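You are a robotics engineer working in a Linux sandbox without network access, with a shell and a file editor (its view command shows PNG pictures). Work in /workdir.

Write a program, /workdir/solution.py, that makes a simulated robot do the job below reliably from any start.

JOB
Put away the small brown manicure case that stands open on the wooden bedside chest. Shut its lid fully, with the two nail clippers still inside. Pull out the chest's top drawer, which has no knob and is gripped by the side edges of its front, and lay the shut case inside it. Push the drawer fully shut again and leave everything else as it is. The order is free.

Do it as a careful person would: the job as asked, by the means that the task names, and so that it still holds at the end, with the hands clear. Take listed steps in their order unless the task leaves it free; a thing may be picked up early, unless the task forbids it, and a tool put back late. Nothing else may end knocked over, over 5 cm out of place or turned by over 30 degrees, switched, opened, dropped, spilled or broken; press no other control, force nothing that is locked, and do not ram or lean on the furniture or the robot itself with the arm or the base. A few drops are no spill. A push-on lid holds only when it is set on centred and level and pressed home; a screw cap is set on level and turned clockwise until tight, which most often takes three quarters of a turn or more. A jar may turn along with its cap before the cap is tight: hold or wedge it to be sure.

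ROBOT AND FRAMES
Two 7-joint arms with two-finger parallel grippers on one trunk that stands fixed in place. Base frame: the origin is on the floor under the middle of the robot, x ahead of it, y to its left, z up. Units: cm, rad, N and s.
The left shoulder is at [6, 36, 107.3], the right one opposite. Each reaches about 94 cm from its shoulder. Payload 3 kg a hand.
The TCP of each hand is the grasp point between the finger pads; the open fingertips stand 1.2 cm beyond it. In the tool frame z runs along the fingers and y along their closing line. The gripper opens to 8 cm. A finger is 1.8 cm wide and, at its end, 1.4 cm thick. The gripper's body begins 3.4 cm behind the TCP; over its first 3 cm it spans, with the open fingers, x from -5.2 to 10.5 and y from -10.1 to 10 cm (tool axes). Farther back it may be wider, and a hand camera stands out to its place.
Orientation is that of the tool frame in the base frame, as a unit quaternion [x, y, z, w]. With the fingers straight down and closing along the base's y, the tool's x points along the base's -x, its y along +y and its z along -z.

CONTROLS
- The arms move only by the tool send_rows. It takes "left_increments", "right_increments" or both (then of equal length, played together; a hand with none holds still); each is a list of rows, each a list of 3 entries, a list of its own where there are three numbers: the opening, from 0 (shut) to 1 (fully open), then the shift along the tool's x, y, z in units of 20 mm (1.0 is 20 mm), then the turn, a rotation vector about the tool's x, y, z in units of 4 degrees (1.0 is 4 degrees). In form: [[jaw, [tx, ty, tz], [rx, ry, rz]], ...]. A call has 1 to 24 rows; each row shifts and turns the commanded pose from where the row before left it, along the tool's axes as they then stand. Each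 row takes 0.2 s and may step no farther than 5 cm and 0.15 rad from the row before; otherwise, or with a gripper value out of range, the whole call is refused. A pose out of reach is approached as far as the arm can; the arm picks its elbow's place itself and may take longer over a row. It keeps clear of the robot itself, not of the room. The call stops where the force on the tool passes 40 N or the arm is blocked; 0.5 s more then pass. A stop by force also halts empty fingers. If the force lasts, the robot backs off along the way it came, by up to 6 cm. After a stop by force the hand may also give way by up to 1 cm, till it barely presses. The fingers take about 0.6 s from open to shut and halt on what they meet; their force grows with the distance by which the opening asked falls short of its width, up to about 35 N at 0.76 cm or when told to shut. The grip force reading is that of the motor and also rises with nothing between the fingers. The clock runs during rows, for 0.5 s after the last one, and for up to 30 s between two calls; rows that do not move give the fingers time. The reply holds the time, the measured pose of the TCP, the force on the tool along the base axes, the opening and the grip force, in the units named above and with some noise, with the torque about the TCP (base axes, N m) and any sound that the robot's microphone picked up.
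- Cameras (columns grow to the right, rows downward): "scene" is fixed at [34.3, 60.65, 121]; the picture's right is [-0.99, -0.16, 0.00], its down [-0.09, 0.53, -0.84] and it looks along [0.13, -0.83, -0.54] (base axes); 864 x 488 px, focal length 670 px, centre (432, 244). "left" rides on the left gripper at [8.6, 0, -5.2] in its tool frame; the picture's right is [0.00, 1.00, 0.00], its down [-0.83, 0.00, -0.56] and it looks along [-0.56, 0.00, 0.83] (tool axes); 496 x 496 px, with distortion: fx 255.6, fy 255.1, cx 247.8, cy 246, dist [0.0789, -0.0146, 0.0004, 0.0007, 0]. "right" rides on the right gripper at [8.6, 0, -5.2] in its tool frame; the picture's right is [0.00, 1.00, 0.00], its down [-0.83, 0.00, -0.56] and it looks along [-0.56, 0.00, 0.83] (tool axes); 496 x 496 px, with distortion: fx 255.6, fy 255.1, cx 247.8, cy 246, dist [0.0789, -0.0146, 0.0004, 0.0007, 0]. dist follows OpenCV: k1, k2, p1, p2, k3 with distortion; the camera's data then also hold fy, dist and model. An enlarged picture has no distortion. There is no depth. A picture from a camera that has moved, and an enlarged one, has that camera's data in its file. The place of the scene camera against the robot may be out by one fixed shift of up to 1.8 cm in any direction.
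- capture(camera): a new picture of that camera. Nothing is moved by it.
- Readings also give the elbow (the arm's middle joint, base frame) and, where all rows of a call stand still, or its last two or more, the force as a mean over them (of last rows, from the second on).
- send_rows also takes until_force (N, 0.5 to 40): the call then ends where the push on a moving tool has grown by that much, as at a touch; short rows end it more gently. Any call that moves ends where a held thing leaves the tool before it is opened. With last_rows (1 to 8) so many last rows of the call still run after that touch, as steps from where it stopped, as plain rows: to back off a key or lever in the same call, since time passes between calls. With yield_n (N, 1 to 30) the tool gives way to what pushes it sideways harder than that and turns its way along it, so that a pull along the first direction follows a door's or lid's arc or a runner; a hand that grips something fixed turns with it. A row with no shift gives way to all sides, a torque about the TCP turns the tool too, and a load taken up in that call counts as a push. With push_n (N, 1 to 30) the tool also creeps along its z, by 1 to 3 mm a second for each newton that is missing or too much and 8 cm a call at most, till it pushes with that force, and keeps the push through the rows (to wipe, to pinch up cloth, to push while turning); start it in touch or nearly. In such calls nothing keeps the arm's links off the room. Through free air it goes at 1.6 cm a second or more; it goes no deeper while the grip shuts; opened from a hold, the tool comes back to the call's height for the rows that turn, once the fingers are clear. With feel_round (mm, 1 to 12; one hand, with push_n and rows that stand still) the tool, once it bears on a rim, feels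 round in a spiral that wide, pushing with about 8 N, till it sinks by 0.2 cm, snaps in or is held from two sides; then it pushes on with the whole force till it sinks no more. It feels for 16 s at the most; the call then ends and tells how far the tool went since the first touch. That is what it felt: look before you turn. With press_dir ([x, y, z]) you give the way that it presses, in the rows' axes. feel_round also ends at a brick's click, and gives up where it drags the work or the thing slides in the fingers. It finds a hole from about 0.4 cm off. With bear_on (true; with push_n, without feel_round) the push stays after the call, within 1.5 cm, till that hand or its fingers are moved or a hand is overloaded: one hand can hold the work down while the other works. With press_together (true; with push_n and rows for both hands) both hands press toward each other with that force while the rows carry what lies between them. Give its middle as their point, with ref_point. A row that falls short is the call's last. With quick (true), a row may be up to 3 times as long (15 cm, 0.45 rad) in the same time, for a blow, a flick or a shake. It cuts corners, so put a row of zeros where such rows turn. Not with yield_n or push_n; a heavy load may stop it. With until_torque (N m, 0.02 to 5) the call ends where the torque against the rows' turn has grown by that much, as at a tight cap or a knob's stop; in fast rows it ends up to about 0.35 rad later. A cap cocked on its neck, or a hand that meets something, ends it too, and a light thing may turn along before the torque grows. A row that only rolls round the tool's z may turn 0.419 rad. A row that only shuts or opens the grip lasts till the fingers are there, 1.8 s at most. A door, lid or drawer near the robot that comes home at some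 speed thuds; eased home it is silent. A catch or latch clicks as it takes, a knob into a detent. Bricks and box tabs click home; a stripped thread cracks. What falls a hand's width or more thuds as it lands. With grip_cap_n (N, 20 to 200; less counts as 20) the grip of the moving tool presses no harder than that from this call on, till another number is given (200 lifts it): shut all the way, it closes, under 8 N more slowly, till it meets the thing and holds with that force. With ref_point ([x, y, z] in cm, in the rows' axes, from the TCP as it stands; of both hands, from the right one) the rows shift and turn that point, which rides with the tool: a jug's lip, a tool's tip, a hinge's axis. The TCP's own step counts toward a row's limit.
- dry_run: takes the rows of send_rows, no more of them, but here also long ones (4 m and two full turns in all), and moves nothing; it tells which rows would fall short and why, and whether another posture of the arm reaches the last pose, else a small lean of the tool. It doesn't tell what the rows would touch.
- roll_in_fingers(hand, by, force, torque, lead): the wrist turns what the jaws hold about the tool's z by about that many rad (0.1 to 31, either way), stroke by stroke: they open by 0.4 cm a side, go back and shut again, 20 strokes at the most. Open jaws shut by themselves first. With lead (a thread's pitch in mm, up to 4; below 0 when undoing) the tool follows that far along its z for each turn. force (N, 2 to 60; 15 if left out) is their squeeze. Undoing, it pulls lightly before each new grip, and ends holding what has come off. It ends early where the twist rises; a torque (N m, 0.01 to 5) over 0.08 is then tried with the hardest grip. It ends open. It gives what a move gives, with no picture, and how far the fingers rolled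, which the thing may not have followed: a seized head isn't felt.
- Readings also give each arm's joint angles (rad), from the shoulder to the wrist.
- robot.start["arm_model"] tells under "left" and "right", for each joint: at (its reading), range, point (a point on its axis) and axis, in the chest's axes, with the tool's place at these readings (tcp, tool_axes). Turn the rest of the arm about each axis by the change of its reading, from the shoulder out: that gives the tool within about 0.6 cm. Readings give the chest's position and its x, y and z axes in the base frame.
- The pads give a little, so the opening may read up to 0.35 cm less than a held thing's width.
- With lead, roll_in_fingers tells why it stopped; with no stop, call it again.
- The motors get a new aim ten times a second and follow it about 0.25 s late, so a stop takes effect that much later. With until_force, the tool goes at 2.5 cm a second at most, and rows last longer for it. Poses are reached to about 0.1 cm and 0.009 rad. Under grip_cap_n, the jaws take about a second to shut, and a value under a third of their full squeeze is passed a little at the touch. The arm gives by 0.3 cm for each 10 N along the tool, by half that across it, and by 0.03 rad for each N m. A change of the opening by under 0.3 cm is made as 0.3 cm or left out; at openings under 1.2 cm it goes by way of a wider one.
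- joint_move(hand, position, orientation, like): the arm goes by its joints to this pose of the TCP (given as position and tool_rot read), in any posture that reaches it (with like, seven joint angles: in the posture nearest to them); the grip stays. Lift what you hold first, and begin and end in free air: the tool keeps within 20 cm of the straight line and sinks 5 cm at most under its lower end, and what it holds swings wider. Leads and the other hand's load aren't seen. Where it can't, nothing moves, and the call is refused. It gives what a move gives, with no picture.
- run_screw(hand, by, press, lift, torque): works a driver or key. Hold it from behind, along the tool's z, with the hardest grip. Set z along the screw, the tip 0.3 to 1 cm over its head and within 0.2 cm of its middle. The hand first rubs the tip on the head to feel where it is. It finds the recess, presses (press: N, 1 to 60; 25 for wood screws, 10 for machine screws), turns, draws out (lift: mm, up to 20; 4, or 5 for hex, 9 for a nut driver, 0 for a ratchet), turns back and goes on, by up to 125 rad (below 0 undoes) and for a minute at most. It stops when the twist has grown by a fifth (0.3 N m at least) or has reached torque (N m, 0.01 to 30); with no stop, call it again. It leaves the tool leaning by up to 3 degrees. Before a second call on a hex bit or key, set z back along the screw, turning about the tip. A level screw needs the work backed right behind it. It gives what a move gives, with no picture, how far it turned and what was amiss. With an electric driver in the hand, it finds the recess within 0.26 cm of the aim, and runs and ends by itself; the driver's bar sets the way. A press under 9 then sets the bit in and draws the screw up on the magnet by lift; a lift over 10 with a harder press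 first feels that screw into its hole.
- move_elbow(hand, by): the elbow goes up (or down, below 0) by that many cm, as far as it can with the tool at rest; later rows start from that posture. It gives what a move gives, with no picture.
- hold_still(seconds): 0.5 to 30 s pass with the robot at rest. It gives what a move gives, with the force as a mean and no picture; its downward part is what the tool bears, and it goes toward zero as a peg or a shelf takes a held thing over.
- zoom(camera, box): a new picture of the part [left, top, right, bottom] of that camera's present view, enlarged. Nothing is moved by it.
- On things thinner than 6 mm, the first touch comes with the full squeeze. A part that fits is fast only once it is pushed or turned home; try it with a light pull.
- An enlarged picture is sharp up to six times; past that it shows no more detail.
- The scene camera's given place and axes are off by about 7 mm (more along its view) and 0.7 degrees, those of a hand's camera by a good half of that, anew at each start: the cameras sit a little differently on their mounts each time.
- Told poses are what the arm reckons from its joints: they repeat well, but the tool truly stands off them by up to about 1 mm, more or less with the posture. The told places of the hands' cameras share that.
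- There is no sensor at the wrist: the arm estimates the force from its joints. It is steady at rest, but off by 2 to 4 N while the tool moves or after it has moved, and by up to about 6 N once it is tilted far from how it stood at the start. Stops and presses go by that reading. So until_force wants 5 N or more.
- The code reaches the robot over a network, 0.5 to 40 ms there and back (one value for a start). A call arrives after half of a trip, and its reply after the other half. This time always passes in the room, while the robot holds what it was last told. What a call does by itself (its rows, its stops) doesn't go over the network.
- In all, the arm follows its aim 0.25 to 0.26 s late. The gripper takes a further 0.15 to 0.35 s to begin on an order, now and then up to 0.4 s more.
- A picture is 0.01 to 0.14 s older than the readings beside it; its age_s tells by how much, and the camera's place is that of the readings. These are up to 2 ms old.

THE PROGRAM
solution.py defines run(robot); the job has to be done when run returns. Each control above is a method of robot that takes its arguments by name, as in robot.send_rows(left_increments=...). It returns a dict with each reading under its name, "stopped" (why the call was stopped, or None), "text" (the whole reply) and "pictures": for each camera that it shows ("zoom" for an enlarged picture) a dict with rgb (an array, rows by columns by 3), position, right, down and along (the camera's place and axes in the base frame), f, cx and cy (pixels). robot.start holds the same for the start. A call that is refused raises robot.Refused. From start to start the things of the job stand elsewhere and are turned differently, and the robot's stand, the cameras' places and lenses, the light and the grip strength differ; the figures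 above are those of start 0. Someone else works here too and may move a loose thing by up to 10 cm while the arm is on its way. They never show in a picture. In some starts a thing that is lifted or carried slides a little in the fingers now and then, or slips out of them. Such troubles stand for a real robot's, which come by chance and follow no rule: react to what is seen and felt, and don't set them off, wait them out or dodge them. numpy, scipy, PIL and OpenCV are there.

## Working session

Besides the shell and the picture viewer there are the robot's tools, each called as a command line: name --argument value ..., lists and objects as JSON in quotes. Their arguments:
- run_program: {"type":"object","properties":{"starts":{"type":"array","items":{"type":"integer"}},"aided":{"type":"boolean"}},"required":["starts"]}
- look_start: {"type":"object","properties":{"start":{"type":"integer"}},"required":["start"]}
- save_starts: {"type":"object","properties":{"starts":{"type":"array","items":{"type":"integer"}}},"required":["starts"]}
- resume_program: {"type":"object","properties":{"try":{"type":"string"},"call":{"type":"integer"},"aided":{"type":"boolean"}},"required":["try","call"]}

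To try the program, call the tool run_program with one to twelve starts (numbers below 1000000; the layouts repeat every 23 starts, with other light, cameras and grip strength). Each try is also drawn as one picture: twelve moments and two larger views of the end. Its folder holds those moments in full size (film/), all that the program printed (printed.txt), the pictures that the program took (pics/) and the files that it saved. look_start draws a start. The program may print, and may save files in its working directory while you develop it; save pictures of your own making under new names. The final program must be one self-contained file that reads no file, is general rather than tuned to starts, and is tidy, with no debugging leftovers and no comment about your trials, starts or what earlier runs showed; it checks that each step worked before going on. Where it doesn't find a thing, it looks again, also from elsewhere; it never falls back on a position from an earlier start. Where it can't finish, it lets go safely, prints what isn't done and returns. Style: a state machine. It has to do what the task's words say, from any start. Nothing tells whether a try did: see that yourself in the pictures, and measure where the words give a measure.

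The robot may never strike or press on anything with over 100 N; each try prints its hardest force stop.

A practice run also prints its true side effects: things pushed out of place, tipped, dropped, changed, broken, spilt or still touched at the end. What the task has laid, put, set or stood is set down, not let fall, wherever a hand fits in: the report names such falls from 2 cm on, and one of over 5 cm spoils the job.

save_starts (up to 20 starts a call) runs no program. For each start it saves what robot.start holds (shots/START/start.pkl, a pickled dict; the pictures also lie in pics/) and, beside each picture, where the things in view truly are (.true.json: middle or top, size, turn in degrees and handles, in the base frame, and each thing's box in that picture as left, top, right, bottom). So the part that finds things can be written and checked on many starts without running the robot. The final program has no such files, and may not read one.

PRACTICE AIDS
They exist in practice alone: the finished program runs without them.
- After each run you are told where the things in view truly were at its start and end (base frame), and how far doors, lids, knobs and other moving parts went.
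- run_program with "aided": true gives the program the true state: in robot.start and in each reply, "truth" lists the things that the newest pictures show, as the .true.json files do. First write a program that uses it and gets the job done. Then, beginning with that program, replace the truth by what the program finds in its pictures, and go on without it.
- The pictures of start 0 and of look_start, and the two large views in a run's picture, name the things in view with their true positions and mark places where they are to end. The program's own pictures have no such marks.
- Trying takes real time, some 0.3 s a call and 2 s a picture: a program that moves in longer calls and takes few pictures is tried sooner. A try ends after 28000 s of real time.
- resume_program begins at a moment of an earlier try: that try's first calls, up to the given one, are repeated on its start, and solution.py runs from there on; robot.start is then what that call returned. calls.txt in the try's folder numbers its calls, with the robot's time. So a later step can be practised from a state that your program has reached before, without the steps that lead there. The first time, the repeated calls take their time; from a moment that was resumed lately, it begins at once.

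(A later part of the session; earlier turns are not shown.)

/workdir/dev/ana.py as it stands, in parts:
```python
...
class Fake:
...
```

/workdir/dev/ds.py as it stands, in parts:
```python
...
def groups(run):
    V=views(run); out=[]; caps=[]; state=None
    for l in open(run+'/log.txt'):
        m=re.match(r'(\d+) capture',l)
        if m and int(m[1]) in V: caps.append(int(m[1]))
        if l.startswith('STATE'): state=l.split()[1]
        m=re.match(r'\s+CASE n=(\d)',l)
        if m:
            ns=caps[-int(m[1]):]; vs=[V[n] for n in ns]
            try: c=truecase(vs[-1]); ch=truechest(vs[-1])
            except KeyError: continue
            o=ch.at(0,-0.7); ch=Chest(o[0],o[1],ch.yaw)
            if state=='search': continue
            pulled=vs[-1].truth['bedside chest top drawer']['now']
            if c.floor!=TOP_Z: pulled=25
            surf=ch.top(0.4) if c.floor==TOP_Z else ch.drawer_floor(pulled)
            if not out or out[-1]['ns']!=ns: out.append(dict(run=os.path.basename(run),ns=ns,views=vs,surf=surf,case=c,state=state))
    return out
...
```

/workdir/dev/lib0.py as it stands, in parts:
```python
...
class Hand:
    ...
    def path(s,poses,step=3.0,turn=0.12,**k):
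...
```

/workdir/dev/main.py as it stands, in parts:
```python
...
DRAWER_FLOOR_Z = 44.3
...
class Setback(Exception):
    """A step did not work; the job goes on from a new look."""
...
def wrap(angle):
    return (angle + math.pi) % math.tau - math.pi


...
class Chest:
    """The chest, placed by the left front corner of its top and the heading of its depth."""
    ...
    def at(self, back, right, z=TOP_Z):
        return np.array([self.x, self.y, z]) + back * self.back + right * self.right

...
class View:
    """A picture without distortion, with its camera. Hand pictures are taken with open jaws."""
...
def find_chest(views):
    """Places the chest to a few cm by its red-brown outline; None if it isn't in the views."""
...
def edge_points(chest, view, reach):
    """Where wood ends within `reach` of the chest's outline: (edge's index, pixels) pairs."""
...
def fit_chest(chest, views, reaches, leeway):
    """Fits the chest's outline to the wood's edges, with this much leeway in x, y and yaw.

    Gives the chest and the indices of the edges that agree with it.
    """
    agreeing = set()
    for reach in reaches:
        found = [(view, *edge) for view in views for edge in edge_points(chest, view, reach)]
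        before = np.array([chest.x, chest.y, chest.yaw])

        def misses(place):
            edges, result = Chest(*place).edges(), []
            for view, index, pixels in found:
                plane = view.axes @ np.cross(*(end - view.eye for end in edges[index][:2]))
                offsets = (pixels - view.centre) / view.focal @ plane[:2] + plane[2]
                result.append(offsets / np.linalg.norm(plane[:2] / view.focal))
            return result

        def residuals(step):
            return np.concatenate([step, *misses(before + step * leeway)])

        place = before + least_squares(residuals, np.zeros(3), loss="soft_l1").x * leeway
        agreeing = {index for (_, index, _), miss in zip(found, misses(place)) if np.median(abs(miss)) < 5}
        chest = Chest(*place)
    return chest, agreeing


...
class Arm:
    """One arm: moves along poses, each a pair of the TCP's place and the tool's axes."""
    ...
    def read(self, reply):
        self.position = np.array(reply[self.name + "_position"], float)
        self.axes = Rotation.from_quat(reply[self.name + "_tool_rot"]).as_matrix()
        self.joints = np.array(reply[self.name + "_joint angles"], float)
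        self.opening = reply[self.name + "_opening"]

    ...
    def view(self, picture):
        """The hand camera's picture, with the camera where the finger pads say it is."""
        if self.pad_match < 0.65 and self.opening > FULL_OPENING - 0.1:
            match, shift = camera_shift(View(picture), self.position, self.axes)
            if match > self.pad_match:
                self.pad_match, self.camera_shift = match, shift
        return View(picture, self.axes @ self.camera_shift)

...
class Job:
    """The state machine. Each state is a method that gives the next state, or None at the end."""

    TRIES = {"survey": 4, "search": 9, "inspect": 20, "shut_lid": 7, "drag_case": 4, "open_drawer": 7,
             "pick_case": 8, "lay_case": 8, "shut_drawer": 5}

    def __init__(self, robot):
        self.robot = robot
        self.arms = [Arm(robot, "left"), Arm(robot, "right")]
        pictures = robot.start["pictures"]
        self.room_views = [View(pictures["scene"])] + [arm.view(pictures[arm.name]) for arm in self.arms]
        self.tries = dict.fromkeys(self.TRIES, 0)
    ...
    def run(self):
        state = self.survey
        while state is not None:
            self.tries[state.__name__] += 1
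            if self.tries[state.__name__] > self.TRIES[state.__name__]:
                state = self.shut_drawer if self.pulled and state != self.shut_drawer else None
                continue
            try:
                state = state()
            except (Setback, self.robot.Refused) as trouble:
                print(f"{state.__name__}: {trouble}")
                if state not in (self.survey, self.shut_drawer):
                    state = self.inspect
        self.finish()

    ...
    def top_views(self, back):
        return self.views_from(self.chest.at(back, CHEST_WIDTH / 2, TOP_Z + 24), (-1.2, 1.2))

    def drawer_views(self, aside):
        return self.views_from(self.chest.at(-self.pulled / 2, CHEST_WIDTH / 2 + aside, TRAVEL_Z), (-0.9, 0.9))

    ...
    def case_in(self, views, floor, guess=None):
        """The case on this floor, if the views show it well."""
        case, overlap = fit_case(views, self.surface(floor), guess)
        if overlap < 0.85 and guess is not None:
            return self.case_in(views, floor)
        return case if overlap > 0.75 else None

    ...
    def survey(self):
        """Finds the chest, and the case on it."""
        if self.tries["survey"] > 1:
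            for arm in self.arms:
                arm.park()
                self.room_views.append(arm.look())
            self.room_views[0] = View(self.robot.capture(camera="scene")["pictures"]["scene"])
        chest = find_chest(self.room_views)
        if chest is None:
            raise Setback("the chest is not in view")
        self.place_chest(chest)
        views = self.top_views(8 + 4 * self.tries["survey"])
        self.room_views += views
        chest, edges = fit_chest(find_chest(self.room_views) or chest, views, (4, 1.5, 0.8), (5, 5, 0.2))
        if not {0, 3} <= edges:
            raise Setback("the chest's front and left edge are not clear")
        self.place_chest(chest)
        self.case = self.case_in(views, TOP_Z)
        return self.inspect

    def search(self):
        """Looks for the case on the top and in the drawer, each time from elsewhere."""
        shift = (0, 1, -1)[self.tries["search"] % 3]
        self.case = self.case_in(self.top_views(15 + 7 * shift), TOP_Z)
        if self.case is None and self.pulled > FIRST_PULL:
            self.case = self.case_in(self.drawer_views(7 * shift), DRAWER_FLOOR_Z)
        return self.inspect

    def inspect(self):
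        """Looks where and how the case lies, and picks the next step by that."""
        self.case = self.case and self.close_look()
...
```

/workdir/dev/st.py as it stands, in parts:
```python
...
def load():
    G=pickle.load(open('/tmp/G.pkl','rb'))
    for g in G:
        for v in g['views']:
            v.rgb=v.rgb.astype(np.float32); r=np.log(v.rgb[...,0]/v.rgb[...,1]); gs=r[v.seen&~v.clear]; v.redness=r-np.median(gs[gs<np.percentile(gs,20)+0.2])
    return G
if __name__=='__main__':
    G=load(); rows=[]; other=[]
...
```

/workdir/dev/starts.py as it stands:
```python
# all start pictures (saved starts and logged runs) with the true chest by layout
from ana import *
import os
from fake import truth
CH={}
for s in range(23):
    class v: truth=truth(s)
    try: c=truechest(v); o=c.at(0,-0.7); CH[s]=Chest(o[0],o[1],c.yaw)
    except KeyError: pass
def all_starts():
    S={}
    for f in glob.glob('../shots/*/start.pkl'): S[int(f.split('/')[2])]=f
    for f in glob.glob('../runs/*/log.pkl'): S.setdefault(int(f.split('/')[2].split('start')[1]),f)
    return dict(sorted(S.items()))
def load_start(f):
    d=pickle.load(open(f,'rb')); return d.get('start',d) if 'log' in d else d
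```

```bash
cd /workdir/dev; cat > eve.py <<'E'
# edge fit on logged survey views
import sys,re
from starts import *
def survey_ns(run):
    caps=[]
    for l in open(run+'/log.txt'):
        m=re.match(r'(\d+) capture (left|right)',l)
        if m: caps.append(int(m[1]))
        if 'CHEST n=2' in l: return caps[-2:]
def tint(p,k):
    if not k: return p
    p=dict(p); p['rgb']=np.clip(p['rgb']*np.exp([k,0,-k]),0,255).astype(np.uint8); return p
def setup(run,k=0):
    s=int(run.split('start')[1]); ns=survey_ns(run)
    if not ns: return
    D=pickle.load(open(run+'/log.pkl','rb')); st=D['start']; arms={n:Arm(Fake(st),n) for n in ('left','right')}
    R=[View(tint(st['pictures']['scene'],k))]+[a.view(tint(st['pictures'][n],k)) for n,a in arms.items()]
    V=[]
    for e in D['log']:
        if e['n'] in ns:
            a=arms[e['cam']]; a.position=np.array(e['pos']); a.axes=Rotation.from_quat(e['rot']).as_matrix(); V.append(a.view(tint(e['pic'],k)))
    return s,R,V,CH[s%23]
def one(a):
    run,k=a; r=setup(run,k)
    if not r: return
    s,R,V,t=r
    c1=find_chest(R+V); c,e=fit_chest(c1,V,(4,1.5,.8),(5,5,.2))
    d1=c1.at(0,0)-t.at(0,0); d=c.at(0,0)-t.at(0,0)
    n={}
    for v in V:
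        for i,p in edge_points(c,v,0.8): n.setdefault(i,[]).append(len(p))
    return run.split('/')[-1],(d1@t.back,d1@t.right,math.degrees(wrap(c1.yaw-t.yaw)),d@t.back,d@t.right,math.degrees(wrap(c.yaw-t.yaw))),e,n
if __name__=='__main__':
    from multiprocessing import Pool
    runs=[os.path.dirname(f) for f in sorted(glob.glob('../runs/*/log.pkl')) if int(f.split('/')[2][:3])>=9]
    for k in eval(sys.argv[1]):
        with Pool(2) as P: A=[a for a in P.map(one,[(r,k) for r in runs]) if a]
        if len(sys.argv)>2:
            for a in A: print(a[0],np.array(a[1]),a[2],a[3])
        B=np.array([a[1] for a in A]); print(k,len(B)); print(np.percentile(B,[0,5,50,95,100],axis=0))
        print('rejected',[a[0] for a in A if not {0,3}<=a[2]])
E
time python eve.py "[0]" v
```

```text
009_start0 [ 0.    0.2   0.    0.2   0.04 -0.75] {0, 1, 2, 3} {0: [36, 21], 1: [53], 2: [15, 16], 3: [37]}
009_start1 [ 0.17 -0.22 -0.4  -0.28 -0.15  0.12] {0, 1, 2, 3} {0: [26, 22], 1: [56], 2: [14, 11], 3: [30]}
009_start21 [-0.28 -0.01  0.68 -0.28  0.36  0.49] {0, 1, 2, 3} {0: [38, 23], 1: [49], 2: [14, 16], 3: [37]}
009_start5 [-0.38 -0.15  0.72 -0.28 -0.04  0.28] {0, 1, 2, 3} {0: [44, 17], 1: [36, 36], 2: [36], 3: [28]}
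009_start7 [ 0.32 -0.12 -0.76  0.02 -0.15 -0.28] {0, 1, 2, 3} {0: [40, 21], 1: [41], 2: [16, 15], 3: [45]}
009_start8 [-0.26  0.22  0.76 -0.24  0.01  0.03] {0, 1, 2, 3} {0: [40, 20], 1: [35, 36], 2: [37], 3: [31]}
010_start15 [-0.37  0.2   1.11 -0.46  0.31  0.33] {0, 1, 2, 3} {0: [40, 19], 1: [36, 34], 2: [35], 3: [33]}
010_start2 [-0.3  -0.24  0.72 -0.27 -0.24  0.42] {0, 1, 2, 3} {0: [38, 24], 1: [50], 2: [13, 16], 3: [37]}
010_start7 [-0.02  0.22  0.04  0.04 -0.13 -0.28] {0, 1, 2, 3} {0: [40, 21], 1: [40], 2: [15, 15], 3: [45]}
010_start8 [-0.11  0.07  0.4  -0.27  0.04  0.08] {0, 1, 2, 3} {0: [40, 21], 1: [35, 35], 2: [37], 3: [32]}
011_start23 [ 0.38  0.07  0.28  0.08 -0.08  0.06] {0, 1, 2, 3} {0: [37, 21], 1: [51], 2: [14, 15], 3: [35]}
011_start24 [-0.05  0.01  0.72 -0.21  0.11  0.33] {0, 1, 2, 3} {0: [25, 26], 1: [56], 2: [15, 18], 3: [31]}
011_start26 [ 0.25 -0.05  0.    0.14 -0.02 -0.14] {0, 1, 2, 3} {0: [37, 25], 1: [50], 2: [13, 14], 3: [36]}
011_start29 [ 0.27 -0.32 -0.04  0.21 -0.13 -0.33] {0, 1, 2, 3} {0: [37, 19], 1: [55], 2: [12, 13], 3: [31]}
011_start33 [ 0.4  -0.2  -0.36  0.15 -0.14 -0.12] {0, 1, 2, 3} {0: [23, 31], 1: [56], 2: [22, 21], 3: [35]}
011_start35 [-0.12 -0.28  0.   -0.23 -0.16 -0.02] {0, 1, 2, 3} {0: [40, 28], 1: [35, 36], 2: [37], 3: [30]}
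011_start36 [ 0.1   0.1   0.36  0.04 -0.02 -0.19] {0, 1, 2, 3} {0: [37, 20], 1: [38], 2: [14, 14], 3: [44]}
011_start39 [-0.15 -0.25  0.08 -0.33  0.04  0.19] {0, 1, 2, 3} {0: [36, 12], 1: [35, 32], 2: [36], 3: [27]}
011_start41 [ 0.22 -0.27  0.04  0.06  0.01 -0.1 ] {0, 1, 2, 3} {0: [51, 33], 1: [34, 36], 2: [38], 3: [27]}
011_start42 [-0.03 -0.15  0.72 -0.07 -0.4   0.09] {0, 1, 2, 3} {0: [52, 20], 1: [35, 36], 2: [35], 3: [28]}
011_start44 [ 0.37  0.08 -0.28 -0.12  0.14 -0.1 ] {0, 1, 2, 3} {0: [38, 22], 1: [51], 2: [15, 16], 3: [34]}
011_start45 [-0.1  -0.09  0.04 -0.27  0.01 -0.18] {0, 1, 2, 3} {0: [40, 21], 1: [38, 39], 2: [35], 3: [35]}
013_start46 [-0.15 -0.15  0.36 -0.48  0.13  0.44] {0, 1, 2, 3} {0: [37, 26], 1: [50], 2: [13, 15], 3: [37]}
013_start47 [-0.31 -0.22  0.76 -0.22 -0.16  0.46] {0, 1, 2, 3} {0: [21, 30], 1: [56], 2: [24, 21], 3: [31]}
013_start51 [ 0.4  -0.6  -0.32  0.35 -0.56 -0.69] {0, 1, 2, 3} {0: [45, 20], 1: [37, 40], 2: [35], 3: [32]}
013_start52 [-0.15  0.1   0.36  0.03 -0.16 -0.23] {0, 1, 2, 3} {0: [35, 22], 1: [55], 2: [13, 12], 3: [31]}
013_start53 [ 0.02 -0.57 -0.04 -0.3   0.13  0.96] {0, 1, 2, 3} {0: [41, 22], 1: [38], 2: [14, 15], 3: [46]}
013_start54 [-0.11  0.07  0.4  -0.21  0.17  0.21] {0, 1, 2, 3} {0: [38, 16], 1: [35, 33], 2: [37], 3: [29]}
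013_start55 [ 0.23  0.47  0.04  0.2  -0.3  -0.67] {0, 1, 2, 3} {0: [37, 23], 1: [50], 2: [14, 16], 3: [35]}
013_start56 [ 0.03  0.17 -0.08 -0.07 -0.03 -0.16] {0, 1, 2, 3} {0: [27, 35], 1: [56], 2: [27, 22], 3: [38]}
013_start60 [ 0.44 -0.24 -1.03 -0.23 -0.28 -0.21] {0, 1, 2, 3} {0: [36, 24], 1: [54], 2: [13, 14], 3: [31]}
013_start63 [-0.03 -0.02  0.08 -0.19 -0.26 -0.09] {0, 1, 2, 3} {0: [36, 24], 1: [54], 2: [14, 15], 3: [33]}
014_start0 [ 0.03  0.17 -0.08  0.16  0.04 -0.68] {0, 1, 2, 3} {0: [36, 21], 1: [53], 2: [14, 17], 3: [37]}
014_start10 [ 0.03 -0.33 -0.08 -0.29 -0.13  0.21] {0, 1, 2, 3} {0: [37, 28], 1: [54], 2: [12, 11], 3: [31]}
014_start14 [ 0.12  0.09  0.32 -0.06 -0.08 -0.15] {0, 1, 2, 3} {0: [36, 28], 1: [55], 2: [12, 11], 3: [32]}
014_start17 [-0.15 -0.15  0.36 -0.19  0.05  0.31] {0, 1, 2, 3} {0: [36, 27], 1: [54], 2: [12, 11], 3: [31]}
014_start4 [ 0.08  0.12  0.4  -0.11  0.03  0.22] {0, 1, 2, 3} {0: [35, 25], 1: [50], 2: [14, 14], 3: [38]}
014_start5 [-0.1  -0.8   0.04 -0.29 -0.04  0.29] {0, 1, 2, 3} {0: [44, 17], 1: [36, 37], 2: [36], 3: [28]}
014_start7 [ 0.53 -0.09 -0.68  0.04 -0.15 -0.28] {0, 1, 2, 3} {0: [40, 21], 1: [40], 2: [15, 15], 3: [46]}
014_start8 [-0.26  0.22  0.76 -0.24  0.02  0.02] {0, 1, 2, 3} {0: [40, 21], 1: [35, 36], 2: [37], 3: [31]}
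015_start200 [ 0.05 -0.09  0.44  0.14 -0.06 -0.18] {0, 1, 2, 3} {0: [37, 17], 1: [34, 33], 2: [37], 3: [27]}
015_start201 [-0.02 -0.28  0.04 -0.43  0.1   0.74] {0, 1, 2, 3} {0: [36, 27], 1: [54], 2: [12, 14], 3: [31]}
015_start202 [ 0.21 -0.26 -0.36 -0.01 -0.12 -0.24] {0, 1, 2, 3} {0: [53, 31], 1: [34, 34], 2: [37], 3: [29]}
015_start203 [-0.1  -0.44  0.04 -0.12 -0.4  -0.24] {0, 1, 2, 3} {0: [48, 19], 1: [38, 39], 2: [36], 3: [28]}
015_start204 [-0.03 -0.02  0.08 -0.04 -0.37 -0.44] {0, 1, 2, 3} {0: [32, 31], 1: [56], 2: [14, 16], 3: [30]}
015_start205 [ 0.1  -0.15  0.36 -0.25  0.05  0.32] {0, 1, 2, 3} {0: [36, 22], 1: [53], 2: [16, 18], 3: [37]}
015_start206 [-0.22  0.04  0.76 -0.47  0.09  0.68] {0, 1, 2, 3} {0: [45, 24], 1: [39, 42], 2: [37], 3: [28]}
015_start207 [ 0.13  0.06 -0.32 -0.27 -0.06 -0.24] {0, 1, 2, 3} {0: [36, 24], 1: [49], 2: [13, 15], 3: [36]}
015_start208 [ 0.4  -0.2  -0.36 -0.52  0.08  0.42] {0, 1, 2, 3} {0: [26, 12], 1: [56], 2: [15, 11], 3: [33]}
015_start209 [-0.03  0.24  0.68  0.09 -0.19 -0.5 ] {0, 1, 2, 3} {0: [37, 21], 1: [49], 2: [14, 16], 3: [37]}
015_start210 [-0.56  0.29  1.35 -0.33  0.24  0.53] {0, 1, 2, 3} {0: [38, 25], 1: [50], 2: [14, 16], 3: [37]}
015_start211 [-0.26 -0.27  0.64 -0.76 -0.24  1.03] {0, 1, 2, 3} {0: [38, 20], 1: [47], 2: [13, 16], 3: [36]}
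018_start212 [-0.37  0.2   1.11 -0.57  0.14  0.37] {0, 1, 2, 3} {0: [42, 18], 1: [38, 39], 2: [36], 3: [31]}
018_start217 [-0.12  0.07  0.28 -0.17 -0.09  0.06] {0, 1, 2, 3} {0: [36, 22], 1: [56], 2: [13, 13], 3: [32]}
018_start219 [-0.12  0.08  0.44  0.01  0.09 -0.25] {0, 1, 2, 3} {0: [41, 30], 1: [34, 32], 2: [37], 3: [32]}
021_start304 [ 0.24 -0.08 -0.36  0.06  0.09 -0.25] {0, 1, 2, 3} {0: [38, 13], 1: [40, 43], 2: [37], 3: [28]}
021_start309 [ 0.17 -0.22 -0.4   0.35 -0.62 -1.01] {0, 1, 2, 3} {0: [21, 37], 1: [56], 2: [29, 22], 3: [40]}
021_start313 [ 0.27 -0.32 -0.64 -0.09 -0.34 -0.43] {0, 1, 2, 3} {0: [35, 23], 1: [56], 2: [14, 17], 3: [36]}
021_start330 [ 0.02 -0.42 -0.32 -0.32 -0.07  0.36] {0, 1, 2, 3} {0: [39, 10], 1: [34, 33], 2: [36], 3: [29]}
021_start345 [ 0.22 -0.02  0.08  0.12 -0.08 -0.36] {0, 1, 2, 3} {0: [37, 27], 1: [50], 2: [13, 14], 3: [33]}
021_start368 [ 0.13  0.07  0.28  0.14 -0.19 -0.47] {0, 1, 2, 3} {0: [38, 22], 1: [51], 2: [13, 15], 3: [35]}
021_start400 [-0.06  0.28  0.76 -0.03  0.56  0.45] {0, 1, 2, 3} {0: [35, 23], 1: [49], 2: [12, 14], 3: [32]}
021_start411 [ 0.23 -0.28  0.04 -0.07 -0.18  0.09] {0, 1, 2, 3} {0: [36, 26], 1: [56], 2: [14, 16], 3: [35]}
0 63
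[[-0.56 -0.8  -1.03 -0.76 -0.62 -1.01]
 [-0.36 -0.44 -0.61 -0.48 -0.4  -0.68]
 [ 0.   -0.08  0.08 -0.12 -0.06 -0.02]
 [ 0.4   0.24  0.76  0.2   0.23  0.67]
 [ 0.53  0.47  1.35  0.35  0.56  1.03]]
rejected []
real	0m38.836s
user	1m14.372s
sys	0m1.283s
```

```bash
cd /workdir/dev; python - <<'E'
s=open('main.py').read()
def rep(a,b):
    global s
    assert s.count(a)==1,(s.count(a),a)
    s=s.replace(a,b)
rep('''    Gives the chest and the indices of the edges that agree with it.
    """
    agreeing = set()
    for reach in reaches:
''','''    Gives the chest and, for each of its edges, how many of the points found lie on it.
    """
    support = np.zeros(len(chest.edges()))
    for reach in reaches:
''')
rep('''        agreeing = {index for (_, index, _), miss in zip(found, misses(place)) if np.median(abs(miss)) < 5}
        chest = Chest(*place)
    return chest, agreeing
''','''        support[:] = 0
        for (_, index, _), miss in zip(found, misses(place)):
            support[index] += (abs(miss) < 5).sum()
        chest = Chest(*place)
    return chest, support
''')
rep('''        views = self.top_views(8 + 4 * self.tries["survey"])
        self.room_views += views
        chest, edges = fit_chest(find_chest(self.room_views) or chest, views, (4, 1.5, 0.8), (5, 5, 0.2))
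        if not {0, 3} <= edges:
            raise Setback("the chest's front and left edge are not clear")
''','''        views = self.top_views((18, 12, 6)[self.tries["survey"] % 3])
        self.room_views += views
        chest, support = fit_chest(find_chest(self.room_views) or chest, views, (4, 1.5, 0.8), (5, 5, 0.2))
        front, right, rear, left, *_ = support
        if min(front, left, max(right, rear)) < 16:
            raise Setback("the chest's edges are not clear")
''')
rep('''            self.case = self.case_in(self.drawer_views(7 * shift), DRAWER_FLOOR_Z)
        return self.inspect
''','''            self.case = self.case_in(self.drawer_views(7 * shift), DRAWER_FLOOR_Z)
        if self.case is None:
            raise Setback("the case is not in view")
        return self.inspect
''')
rep('''TRIES = {"survey": 4, "search": 9, "inspect": 20,''','''TRIES = {"survey": 8, "search": 9, "inspect": 25,''')
rep('''        state = self.survey
        while state is not None:''','''        state, setbacks = self.survey, 0
        while state is not None:''')
rep('''                if state not in (self.survey, self.shut_drawer):
                    state = self.inspect
''','''                setbacks += 1
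                if state not in (self.survey, self.shut_drawer):
                    state = self.inspect if self.pulled or setbacks % 3 else self.survey
''')
open('main.py','w').write(s)
e=open('eve.py').read()
e=e.replace("if not {0,3}<=a[2]]","if min(a[2][0],a[2][3],max(a[2][1],a[2][2]))<16]); print('support',np.percentile([a[2] for a in A],[0,10,50],axis=0)[:,:4].tolist()")
open('eve.py','w').write(e)
E
time python eve.py "[0,-0.15,0.15]"
```

```text
0 63
[[-0.56 -0.8  -1.03 -0.76 -0.62 -1.01]
 [-0.36 -0.44 -0.61 -0.48 -0.4  -0.68]
 [ 0.   -0.08  0.08 -0.12 -0.06 -0.02]
 [ 0.4   0.24  0.76  0.2   0.23  0.67]
 [ 0.53  0.47  1.35  0.35  0.56  1.03]]
rejected []
support [[37.0, 38.0, 23.0, 27.0], [51.0, 49.0, 26.0, 28.0], [60.0, 56.0, 31.0, 32.0]]
-0.15 63
[[-0.58 -0.6  -1.03 -0.74 -0.63 -1.01]
 [-0.3  -0.47 -0.61 -0.48 -0.41 -0.7 ]
 [ 0.03 -0.09  0.04 -0.12 -0.05 -0.02]
 [ 0.4   0.24  0.76  0.22  0.24  0.67]
 [ 0.53  0.47  1.39  0.36  0.54  1.01]]
rejected []
support [[36.0, 37.0, 23.0, 27.0], [51.0, 49.0, 26.0, 28.0], [60.0, 56.0, 30.0, 32.0]]
0.15 63
[[-0.56 -0.6  -0.99 -0.75 -0.62 -1.03]
 [-0.31 -0.44 -0.62 -0.49 -0.38 -0.67]
 [ 0.03 -0.09  0.08 -0.14 -0.07 -0.01]
 [ 0.42  0.24  0.76  0.19  0.23  0.67]
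 [ 0.53  0.47  1.35  0.35  0.56  1.  ]]
rejected []
support [[38.0, 37.0, 23.0, 27.0], [50.2, 49.0, 26.0, 28.0], [60.0, 56.0, 31.0, 33.0]]
real	1m57.676s
user	3m47.185s
sys	0m2.903s
```

```bash
cd /workdir/dev; cp main.py main_v5.py; cat main.py dbg.py > ../solution.py; python -c "import ast;ast.parse(open('../solution.py').read())"
```

```text
(no output)
```

run_program --starts '[309,604,652,700,701,702]'

```text
start 309: the program ran to its end; ended at 156 s after 72 calls; force stops 0; side effects: none; picture: runs/025_start309/film.png
truly, at the start (base frame, cm): brown manicure case lid middle [68.0, -24.5, 63.4], turned to 85.1 degrees (shut 0.0, open 180.0); bedside chest top drawer middle [78.9, -20.1, 47.0], slid to 0.0 (shut 0.0, open 33.0); manicure case middle [67.4, -21.0, 59.6], turned -171.0 degrees; drawer lock middle [61.3, -40.9, 52.9], turned to -0.0 degrees (shut 0.0, open 90.0); brown set ear pick elastic middle [68.1, -24.2, 64.2], slid to -0.0 (shut 0.0, open 0.6); brown set tweezers elastic middle [68.1, -24.3, 63.0], slid to -0.0 (shut 0.0, open 0.6); brown set file elastic middle [68.1, -24.4, 61.7], slid to -0.0 (shut 0.0, open 0.6); brown set small nail clipper lever middle [68.6, -22.1, 59.8], turned to -0.0 degrees (shut 0.0, open 174.0); brown set small nail clipper jaw middle [68.7, -22.1, 59.7], turned to -0.0 degrees (shut 0.0, open 2.0); brown set small clipper elastic middle [69.0, -22.0, 59.7], slid to 0.24 (shut 0.0, open 0.6); small nail clipper middle [69.2, -22.0, 59.5], turned -171.0 degrees; brown set spare elastic middle [68.8, -20.8, 59.4], slid to -0.0 (shut 0.0, open 0.6); brown set large nail clipper lever middle [68.2, -19.5, 59.8], turned to -0.0 degrees (shut 0.0, open 174.0); brown set large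 nail clipper jaw middle [68.3, -19.4, 59.7], turned to -0.0 degrees (shut 0.0, open 2.0); brown set large clipper elastic middle [68.6, -19.4, 59.7], slid to 0.24 (shut 0.0, open 0.6); brown case clasp button middle [66.8, -17.8, 59.9], slid to -0.0 (shut 0.0, open 0.2)
truly, at the end (base frame, cm): bedside chest top drawer middle [78.9, -20.1, 47.0], slid to -0.0 (shut 0.0, open 33.0)
truly, parts that move: brown manicure case lid turns from 0 (shut) to 180 (open) degrees: 85.1 at the start, -0 to 85.1 on the way, 1 at the end; bedside chest top drawer slides from 0 (shut) to 330 (open) mm: 0 at the start, 0 to 249.4 on the way, -0 at the end; drawer lock turns from 0 (shut) to 90 (open) degrees: -0 at the start, -0 to -0 on the way, -0 at the end; brown set ear pick elastic slides from 0 (shut) to 6 (open) mm: -0 at the start, -0 to -0 on the way, -0 at the end; brown set tweezers elastic slides from 0 (shut) to 6 (open) mm: -0 at the start, -0 to -0 on the way, -0 at the end; brown set file elastic slides from 0 (shut) to 6 (open) mm: -0 at the start, -0 to -0 on the way, -0 at the end; brown set small nail clipper lever turns from 0 (shut) to 174 (open) degrees: -0 at the start, -0 to -0 on the way, -0 at the end; brown set small nail clipper jaw turns from 0 (shut) to 2 (open) degrees: -0 at the start, -0 to -0 on the way, -0 at the end
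The shut case lies in the shut drawer.

start 604: the program ran to its end; ended at 155 s after 74 calls; force stops 0; side effects: none; picture: runs/025_start604/film.png
truly, at the start (base frame, cm): brown manicure case lid middle [68.3, -22.3, 63.4], turned to 85.1 degrees (shut 0.0, open 180.0); bedside chest top drawer middle [78.9, -20.1, 47.0], slid to 0.0 (shut 0.0, open 33.0); manicure case middle [65.2, -24.0, 59.6], turned -61.0 degrees; brown set pusher elastic middle [67.9, -22.3, 65.2], slid to -0.0 (shut 0.0, open 0.6); brown set ear pick elastic middle [68.0, -22.3, 64.2], slid to -0.0 (shut 0.0, open 0.6); brown case clasp button middle [62.4, -25.6, 59.9], slid to -0.0 (shut 0.0, open 0.2); brown set tweezers elastic middle [68.1, -22.2, 63.0], slid to -0.0 (shut 0.0, open 0.6); brown set large nail clipper lever middle [63.5, -23.8, 59.8], turned to -0.0 degrees (shut 0.0, open 174.0); brown set large nail clipper jaw middle [63.5, -23.7, 59.7], turned to -0.0 degrees (shut 0.0, open 2.0); brown set large clipper elastic middle [63.3, -23.4, 59.7], slid to 0.24 (shut 0.0, open 0.6); large nail clipper middle [63.2, -23.3, 59.5], turned -61.0 degrees; brown set file elastic middle [68.2, -22.2, 61.7], slid to -0.0 (shut 0.0, open 0.6); brown set spare elastic middle [64.5, -22.8, 59.4], slid to -0.0 (shut 0.0, open 0.6); brown set small nail clipper lever middle [65.9, -22.5, 59.8], turned to -0.0 degrees (shut 0.0, open 174.0); brown set small nail clipper jaw middle [65.8, -22.4, 59.7], turned to -0.0 degrees (shut 0.0, open 2.0); brown set small clipper elastic middle [65.7, -22.1, 59.7], slid to 0.24 (shut 0.0, open 0.6)
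truly, at the end (base frame, cm): bedside chest top drawer middle [78.9, -20.1, 47.0], slid to 0.0 (shut 0.0, open 33.0); drawer lock middle [61.3, -40.9, 52.9], turned to -0.0 degrees (shut 0.0, open 90.0); ear pick middle [92.4, -23.5, 59.2], turned -106.0 degrees
truly, parts that move: brown manicure case lid turns from 0 (shut) to 180 (open) degrees: 85.1 at the start, 0 to 85.1 on the way, 1 at the end; bedside chest top drawer slides from 0 (shut) to 330 (open) mm: 0 at the start, 0 to 247.9 on the way, 0 at the end; brown set pusher elastic slides from 0 (shut) to 6 (open) mm: -0 at the start, -0 to -0 on the way, -0 at the end; brown set ear pick elastic slides from 0 (shut) to 6 (open) mm: -0 at the start, -0 to -0 on the way, -0 at the end; brown case clasp button slides from 0 (shut) to 2 (open) mm: -0 at the start, -0 to -0 on the way, -0 at the end; brown set tweezers elastic slides from 0 (shut) to 6 (open) mm: -0 at the start, -0 to -0 on the way, -0 at the end; brown set large nail clipper lever turns from 0 (shut) to 174 (open) degrees: -0 at the start, -0 to -0 on the way, -0 at the end; brown set large nail clipper jaw turns from 0 (shut) to 2 (open) degrees: -0 at the start, -0 to -0 on the way, -0 at the end
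The shut case lies in the shut drawer.

start 652: the program ran to its end; ended at 156 s after 73 calls; force stops 0; side effects: none; picture: runs/025_start652/film.png
truly, at the start (base frame, cm): brown manicure case lid middle [71.1, 5.8, 63.4], turned to 85.1 degrees (shut 0.0, open 180.0); bedside chest top drawer middle [77.1, 20.4, 47.0], slid to 0.0 (shut 0.0, open 33.0); manicure case middle [68.4, 8.1, 59.6], turned -131.0 degrees; brown set pusher elastic middle [70.9, 6.2, 65.2], slid to -0.0 (shut 0.0, open 0.6); brown set ear pick elastic middle [71.0, 6.1, 64.2], slid to -0.0 (shut 0.0, open 0.6); brown set tweezers elastic middle [71.1, 6.0, 63.0], slid to -0.0 (shut 0.0, open 0.6); brown set file elastic middle [71.1, 6.0, 61.7], slid to -0.0 (shut 0.0, open 0.6); brown set small nail clipper lever middle [70.1, 8.0, 59.8], turned to -0.0 degrees (shut 0.0, open 174.0); brown set small nail clipper jaw middle [70.1, 8.1, 59.7], turned to -0.0 degrees (shut 0.0, open 2.0); brown set small clipper elastic middle [70.3, 8.3, 59.7], slid to 0.24 (shut 0.0, open 0.6); small nail clipper middle [70.4, 8.5, 59.5], turned -131.0 degrees; brown case clasp button middle [66.0, 10.2, 59.9], slid to -0.0 (shut 0.0, open 0.2); drawer lock middle [79.4, -6.7, 52.9], turned to -0.0 degrees (shut 0.0, open 90.0); brown set large nail clipper lever middle [68.0, 9.8, 59.8], turned to -0.0 degrees (shut 0.0, open 174.0); brown set spare elastic middle [69.4, 9.2, 59.4], slid to -0.0 (shut 0.0, open 0.6); brown set large nail clipper jaw middle [68.1, 9.9, 59.7], turned to -0.0 degrees (shut 0.0, open 2.0)
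truly, at the end (base frame, cm): brown manicure case lid middle [72.3, 20.3, 46.1], turned to 1.0 degrees (shut 0.0, open 180.0); bedside chest top drawer middle [77.1, 20.4, 47.0], slid to 0.0 (shut 0.0, open 33.0); manicure case middle [72.3, 20.3, 44.8], turned -135.0 degrees; drawer lock middle [79.4, -6.7, 52.9], turned to -0.0 degrees (shut 0.0, open 90.0); ear pick middle [84.1, 22.7, 59.2], turned -60.0 degrees; brown case clasp button middle [70.0, 22.6, 45.1], slid to -0.0 (shut 0.0, open 0.2); desk lamp middle [51.0, -82.0, 97.8], turned -37.0 degrees
truly, parts that move: brown manicure case lid turns from 0 (shut) to 180 (open) degrees: 85.1 at the start, 0.1 to 85.1 on the way, 1 at the end; bedside chest top drawer slides from 0 (shut) to 330 (open) mm: 0 at the start, 0 to 245.4 on the way, 0 at the end; brown set pusher elastic slides from 0 (shut) to 6 (open) mm: -0 at the start, -0 to -0 on the way, -0 at the end; brown set ear pick elastic slides from 0 (shut) to 6 (open) mm: -0 at the start, -0 to -0 on the way, -0 at the end; brown set tweezers elastic slides from 0 (shut) to 6 (open) mm: -0 at the start, -0 to -0 on the way, -0 at the end; brown set file elastic slides from 0 (shut) to 6 (open) mm: -0 at the start, -0 to -0 on the way, -0 at the end; brown set small nail clipper lever turns from 0 (shut) to 174 (open) degrees: -0 at the start, -0 to -0 on the way, -0 at the end; brown set small nail clipper jaw turns from 0 (shut) to 2 (open) degrees: -0 at the start, -0 to -0 on the way, -0 at the end
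The shut case lies in the shut drawer.

start 700: the program ran to its end; ended at 157 s after 72 calls; force stops 0; side effects: none; picture: runs/025_start700/film.png
truly, at the start (base frame, cm): brown manicure case lid middle [68.0, -24.5, 63.4], turned to 85.1 degrees (shut 0.0, open 180.0); bedside chest top drawer middle [78.9, -20.1, 47.0], slid to 0.0 (shut 0.0, open 33.0); manicure case middle [67.4, -21.0, 59.6], turned -171.0 degrees; brown set small nail clipper lever middle [68.6, -22.1, 59.8], turned to -0.0 degrees (shut 0.0, open 174.0); brown set small nail clipper jaw middle [68.7, -22.1, 59.7], turned to -0.0 degrees (shut 0.0, open 2.0); brown set small clipper elastic middle [69.0, -22.0, 59.7], slid to 0.24 (shut 0.0, open 0.6); small nail clipper middle [69.2, -22.0, 59.5], turned -171.0 degrees; brown set large nail clipper lever middle [68.2, -19.4, 59.8], turned to -0.0 degrees (shut 0.0, open 174.0); brown case clasp button middle [66.8, -17.8, 59.9], slid to -0.0 (shut 0.0, open 0.2); brown set spare elastic middle [68.8, -20.8, 59.4], slid to -0.0 (shut 0.0, open 0.6); brown set large nail clipper jaw middle [68.3, -19.4, 59.7], turned to -0.0 degrees (shut 0.0, open 2.0); brown set large clipper elastic middle [68.6, -19.4, 59.7], slid to 0.24 (shut 0.0, open 0.6); large nail clipper middle [68.8, -19.3, 59.5], turned -171.0 degrees; drawer lock middle [61.4, -40.9, 52.9], turned to -0.0 degrees (shut 0.0, open 90.0); ear pick middle [87.8, -23.5, 59.2], turned -105.0 degrees
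truly, at the end (base frame, cm): bedside chest top drawer middle [78.9, -20.1, 47.0], slid to -0.0 (shut 0.0, open 33.0)
truly, parts that move: brown manicure case lid turns from 0 (shut) to 180 (open) degrees: 85.1 at the start, -0 to 85.1 on the way, 1 at the end; bedside chest top drawer slides from 0 (shut) to 330 (open) mm: 0 at the start, 0 to 249.6 on the way, -0 at the end; brown set small nail clipper lever turns from 0 (shut) to 174 (open) degrees: -0 at the start, -0 to -0 on the way, -0 at the end; brown set small nail clipper jaw turns from 0 (shut) to 2 (open) degrees: -0 at the start, -0 to -0 on the way, -0 at the end; brown set small clipper elastic slides from 0 (shut) to 6 (open) mm: 2.4 at the start, 2.4 to 2.4 on the way, 2.4 at the end; brown set large nail clipper lever turns from 0 (shut) to 174 (open) degrees: -0 at the start, -0 to -0 on the way, -0 at the end; brown case clasp button slides from 0 (shut) to 2 (open) mm: -0 at the start, -0 to -0 on the way, -0 at the end; brown set spare elastic slides from 0 (shut) to 6 (open) mm: -0 at the start, -0 to -0 on the way, -0 at the end
The shut case lies in the shut drawer.

start 701: the program ran to its end; ended at 161 s after 73 calls; force stops 0; side effects: none; picture: runs/025_start701/film.png
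truly, at the start (base frame, cm): brown manicure case lid middle [69.7, -22.6, 63.4], turned to 85.1 degrees (shut 0.0, open 180.0); bedside chest top drawer middle [78.9, -25.1, 47.0], slid to 0.0 (shut 0.0, open 33.0); manicure case middle [70.6, -26.1, 59.6], turned 15.0 degrees; brown set ear pick elastic middle [69.6, -23.0, 64.2], slid to -0.0 (shut 0.0, open 0.6); brown set tweezers elastic middle [69.5, -22.8, 63.0], slid to -0.0 (shut 0.0, open 0.6); brown set large clipper elastic middle [69.6, -27.8, 59.7], slid to 0.24 (shut 0.0, open 0.6); large nail clipper middle [69.4, -27.8, 59.5], turned 15.0 degrees; brown set large nail clipper lever middle [70.0, -27.7, 59.8], turned to -0.0 degrees (shut 0.0, open 174.0); brown set large nail clipper jaw middle [69.9, -27.7, 59.7], turned to -0.0 degrees (shut 0.0, open 2.0); brown case clasp button middle [71.5, -29.1, 59.9], slid to -0.0 (shut 0.0, open 0.2); brown set spare elastic middle [69.2, -26.4, 59.4], slid to -0.0 (shut 0.0, open 0.6); brown set small clipper elastic middle [68.9, -25.2, 59.7], slid to 0.24 (shut 0.0, open 0.6); brown set file elastic middle [69.5, -22.8, 61.7], slid to -0.0 (shut 0.0, open 0.6); small nail clipper middle [68.7, -25.2, 59.5], turned 15.0 degrees; brown set small nail clipper lever middle [69.3, -25.0, 59.8], turned to -0.0 degrees (shut 0.0, open 174.0); brown set small nail clipper jaw middle [69.2, -25.1, 59.7], turned to -0.0 degrees (shut 0.0, open 2.0)
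truly, at the end (base frame, cm): bedside chest top drawer middle [78.9, -25.1, 47.0], slid to -0.0 (shut 0.0, open 33.0)
truly, parts that move: brown manicure case lid turns from 0 (shut) to 180 (open) degrees: 85.1 at the start, 0 to 85.1 on the way, 1 at the end; bedside chest top drawer slides from 0 (shut) to 330 (open) mm: 0 at the start, 0 to 249.8 on the way, -0 at the end; brown set ear pick elastic slides from 0 (shut) to 6 (open) mm: -0 at the start, -0 to -0 on the way, -0 at the end; brown set tweezers elastic slides from 0 (shut) to 6 (open) mm: -0 at the start, -0 to -0 on the way, -0 at the end; brown set large clipper elastic slides from 0 (shut) to 6 (open) mm: 2.4 at the start, 2.4 to 2.4 on the way, 2.4 at the end; brown set large nail clipper lever turns from 0 (shut) to 174 (open) degrees: -0 at the start, -0 to -0 on the way, -0 at the end; brown set large nail clipper jaw turns from 0 (shut) to 2 (open) degrees: -0 at the start, -0 to -0 on the way, -0 at the end; brown case clasp button slides from 0 (shut) to 2 (open) mm: -0 at the start, -0 to -0 on the way, -0 at the end
The shut case lies in the shut drawer.

start 702: the program ran to its end; ended at 161 s after 73 calls; force stops 0; side effects: none; picture: runs/025_start702/film.png
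truly, at the start (base frame, cm): brown manicure case lid middle [73.3, 6.1, 63.4], turned to 85.1 degrees (shut 0.0, open 180.0); bedside chest top drawer middle [77.1, 20.4, 47.0], slid to 0.0 (shut 0.0, open 33.0); manicure case middle [70.9, 8.8, 59.6], turned -138.0 degrees; brown set pusher elastic middle [73.2, 6.6, 65.2], slid to -0.0 (shut 0.0, open 0.6); brown set ear pick elastic middle [73.3, 6.5, 64.2], slid to -0.0 (shut 0.0, open 0.6); brown set tweezers elastic middle [73.3, 6.4, 63.0], slid to -0.0 (shut 0.0, open 0.6); brown set file elastic middle [73.4, 6.3, 61.7], slid to -0.0 (shut 0.0, open 0.6); brown set small nail clipper lever middle [72.5, 8.5, 59.8], turned to -0.0 degrees (shut 0.0, open 174.0); brown set small nail clipper jaw middle [72.6, 8.5, 59.7], turned to -0.0 degrees (shut 0.0, open 2.0); brown set small clipper elastic middle [72.9, 8.8, 59.7], slid to 0.24 (shut 0.0, open 0.6); brown case clasp button middle [68.7, 11.1, 59.9], slid to -0.0 (shut 0.0, open 0.2); small nail clipper middle [73.0, 8.9, 59.5], turned -138.0 degrees; brown set spare elastic middle [72.0, 9.7, 59.4], slid to -0.0 (shut 0.0, open 0.6); brown set large nail clipper lever middle [70.7, 10.5, 59.8], turned to -0.0 degrees (shut 0.0, open 174.0); brown set large nail clipper jaw middle [70.8, 10.6, 59.7], turned to -0.0 degrees (shut 0.0, open 2.0); brown set large clipper elastic middle [71.0, 10.8, 59.7], slid to 0.24 (shut 0.0, open 0.6)
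truly, at the end (base frame, cm): brown manicure case lid middle [72.2, 20.5, 46.1], turned to 1.0 degrees (shut 0.0, open 180.0); bedside chest top drawer middle [77.1, 20.4, 47.0], slid to 0.0 (shut 0.0, open 33.0); manicure case middle [72.2, 20.5, 44.8], turned -134.0 degrees; drawer lock middle [79.4, -6.7, 52.9], turned to -0.0 degrees (shut 0.0, open 90.0); brown case clasp button middle [69.9, 22.7, 45.1], slid to -0.0 (shut 0.0, open 0.2); desk lamp middle [51.0, -82.0, 97.8], turned -37.0 degrees
truly, parts that move: brown manicure case lid turns from 0 (shut) to 180 (open) degrees: 85.1 at the start, 0 to 85.1 on the way, 1 at the end; bedside chest top drawer slides from 0 (shut) to 330 (open) mm: 0 at the start, 0 to 248 on the way, 0 at the end; brown set pusher elastic slides from 0 (shut) to 6 (open) mm: -0 at the start, -0 to -0 on the way, -0 at the end; brown set ear pick elastic slides from 0 (shut) to 6 (open) mm: -0 at the start, -0 to -0 on the way, -0 at the end; brown set tweezers elastic slides from 0 (shut) to 6 (open) mm: -0 at the start, -0 to -0 on the way, -0 at the end; brown set file elastic slides from 0 (shut) to 6 (open) mm: -0 at the start, -0 to -0 on the way, -0 at the end; brown set small nail clipper lever turns from 0 (shut) to 174 (open) degrees: -0 at the start, -0 to -0 on the way, -0 at the end; brown set small nail clipper jaw turns from 0 (shut) to 2 (open) degrees: -0 at the start, -0 to -0 on the way, -0 at the end
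The shut case lies in the shut drawer.
```

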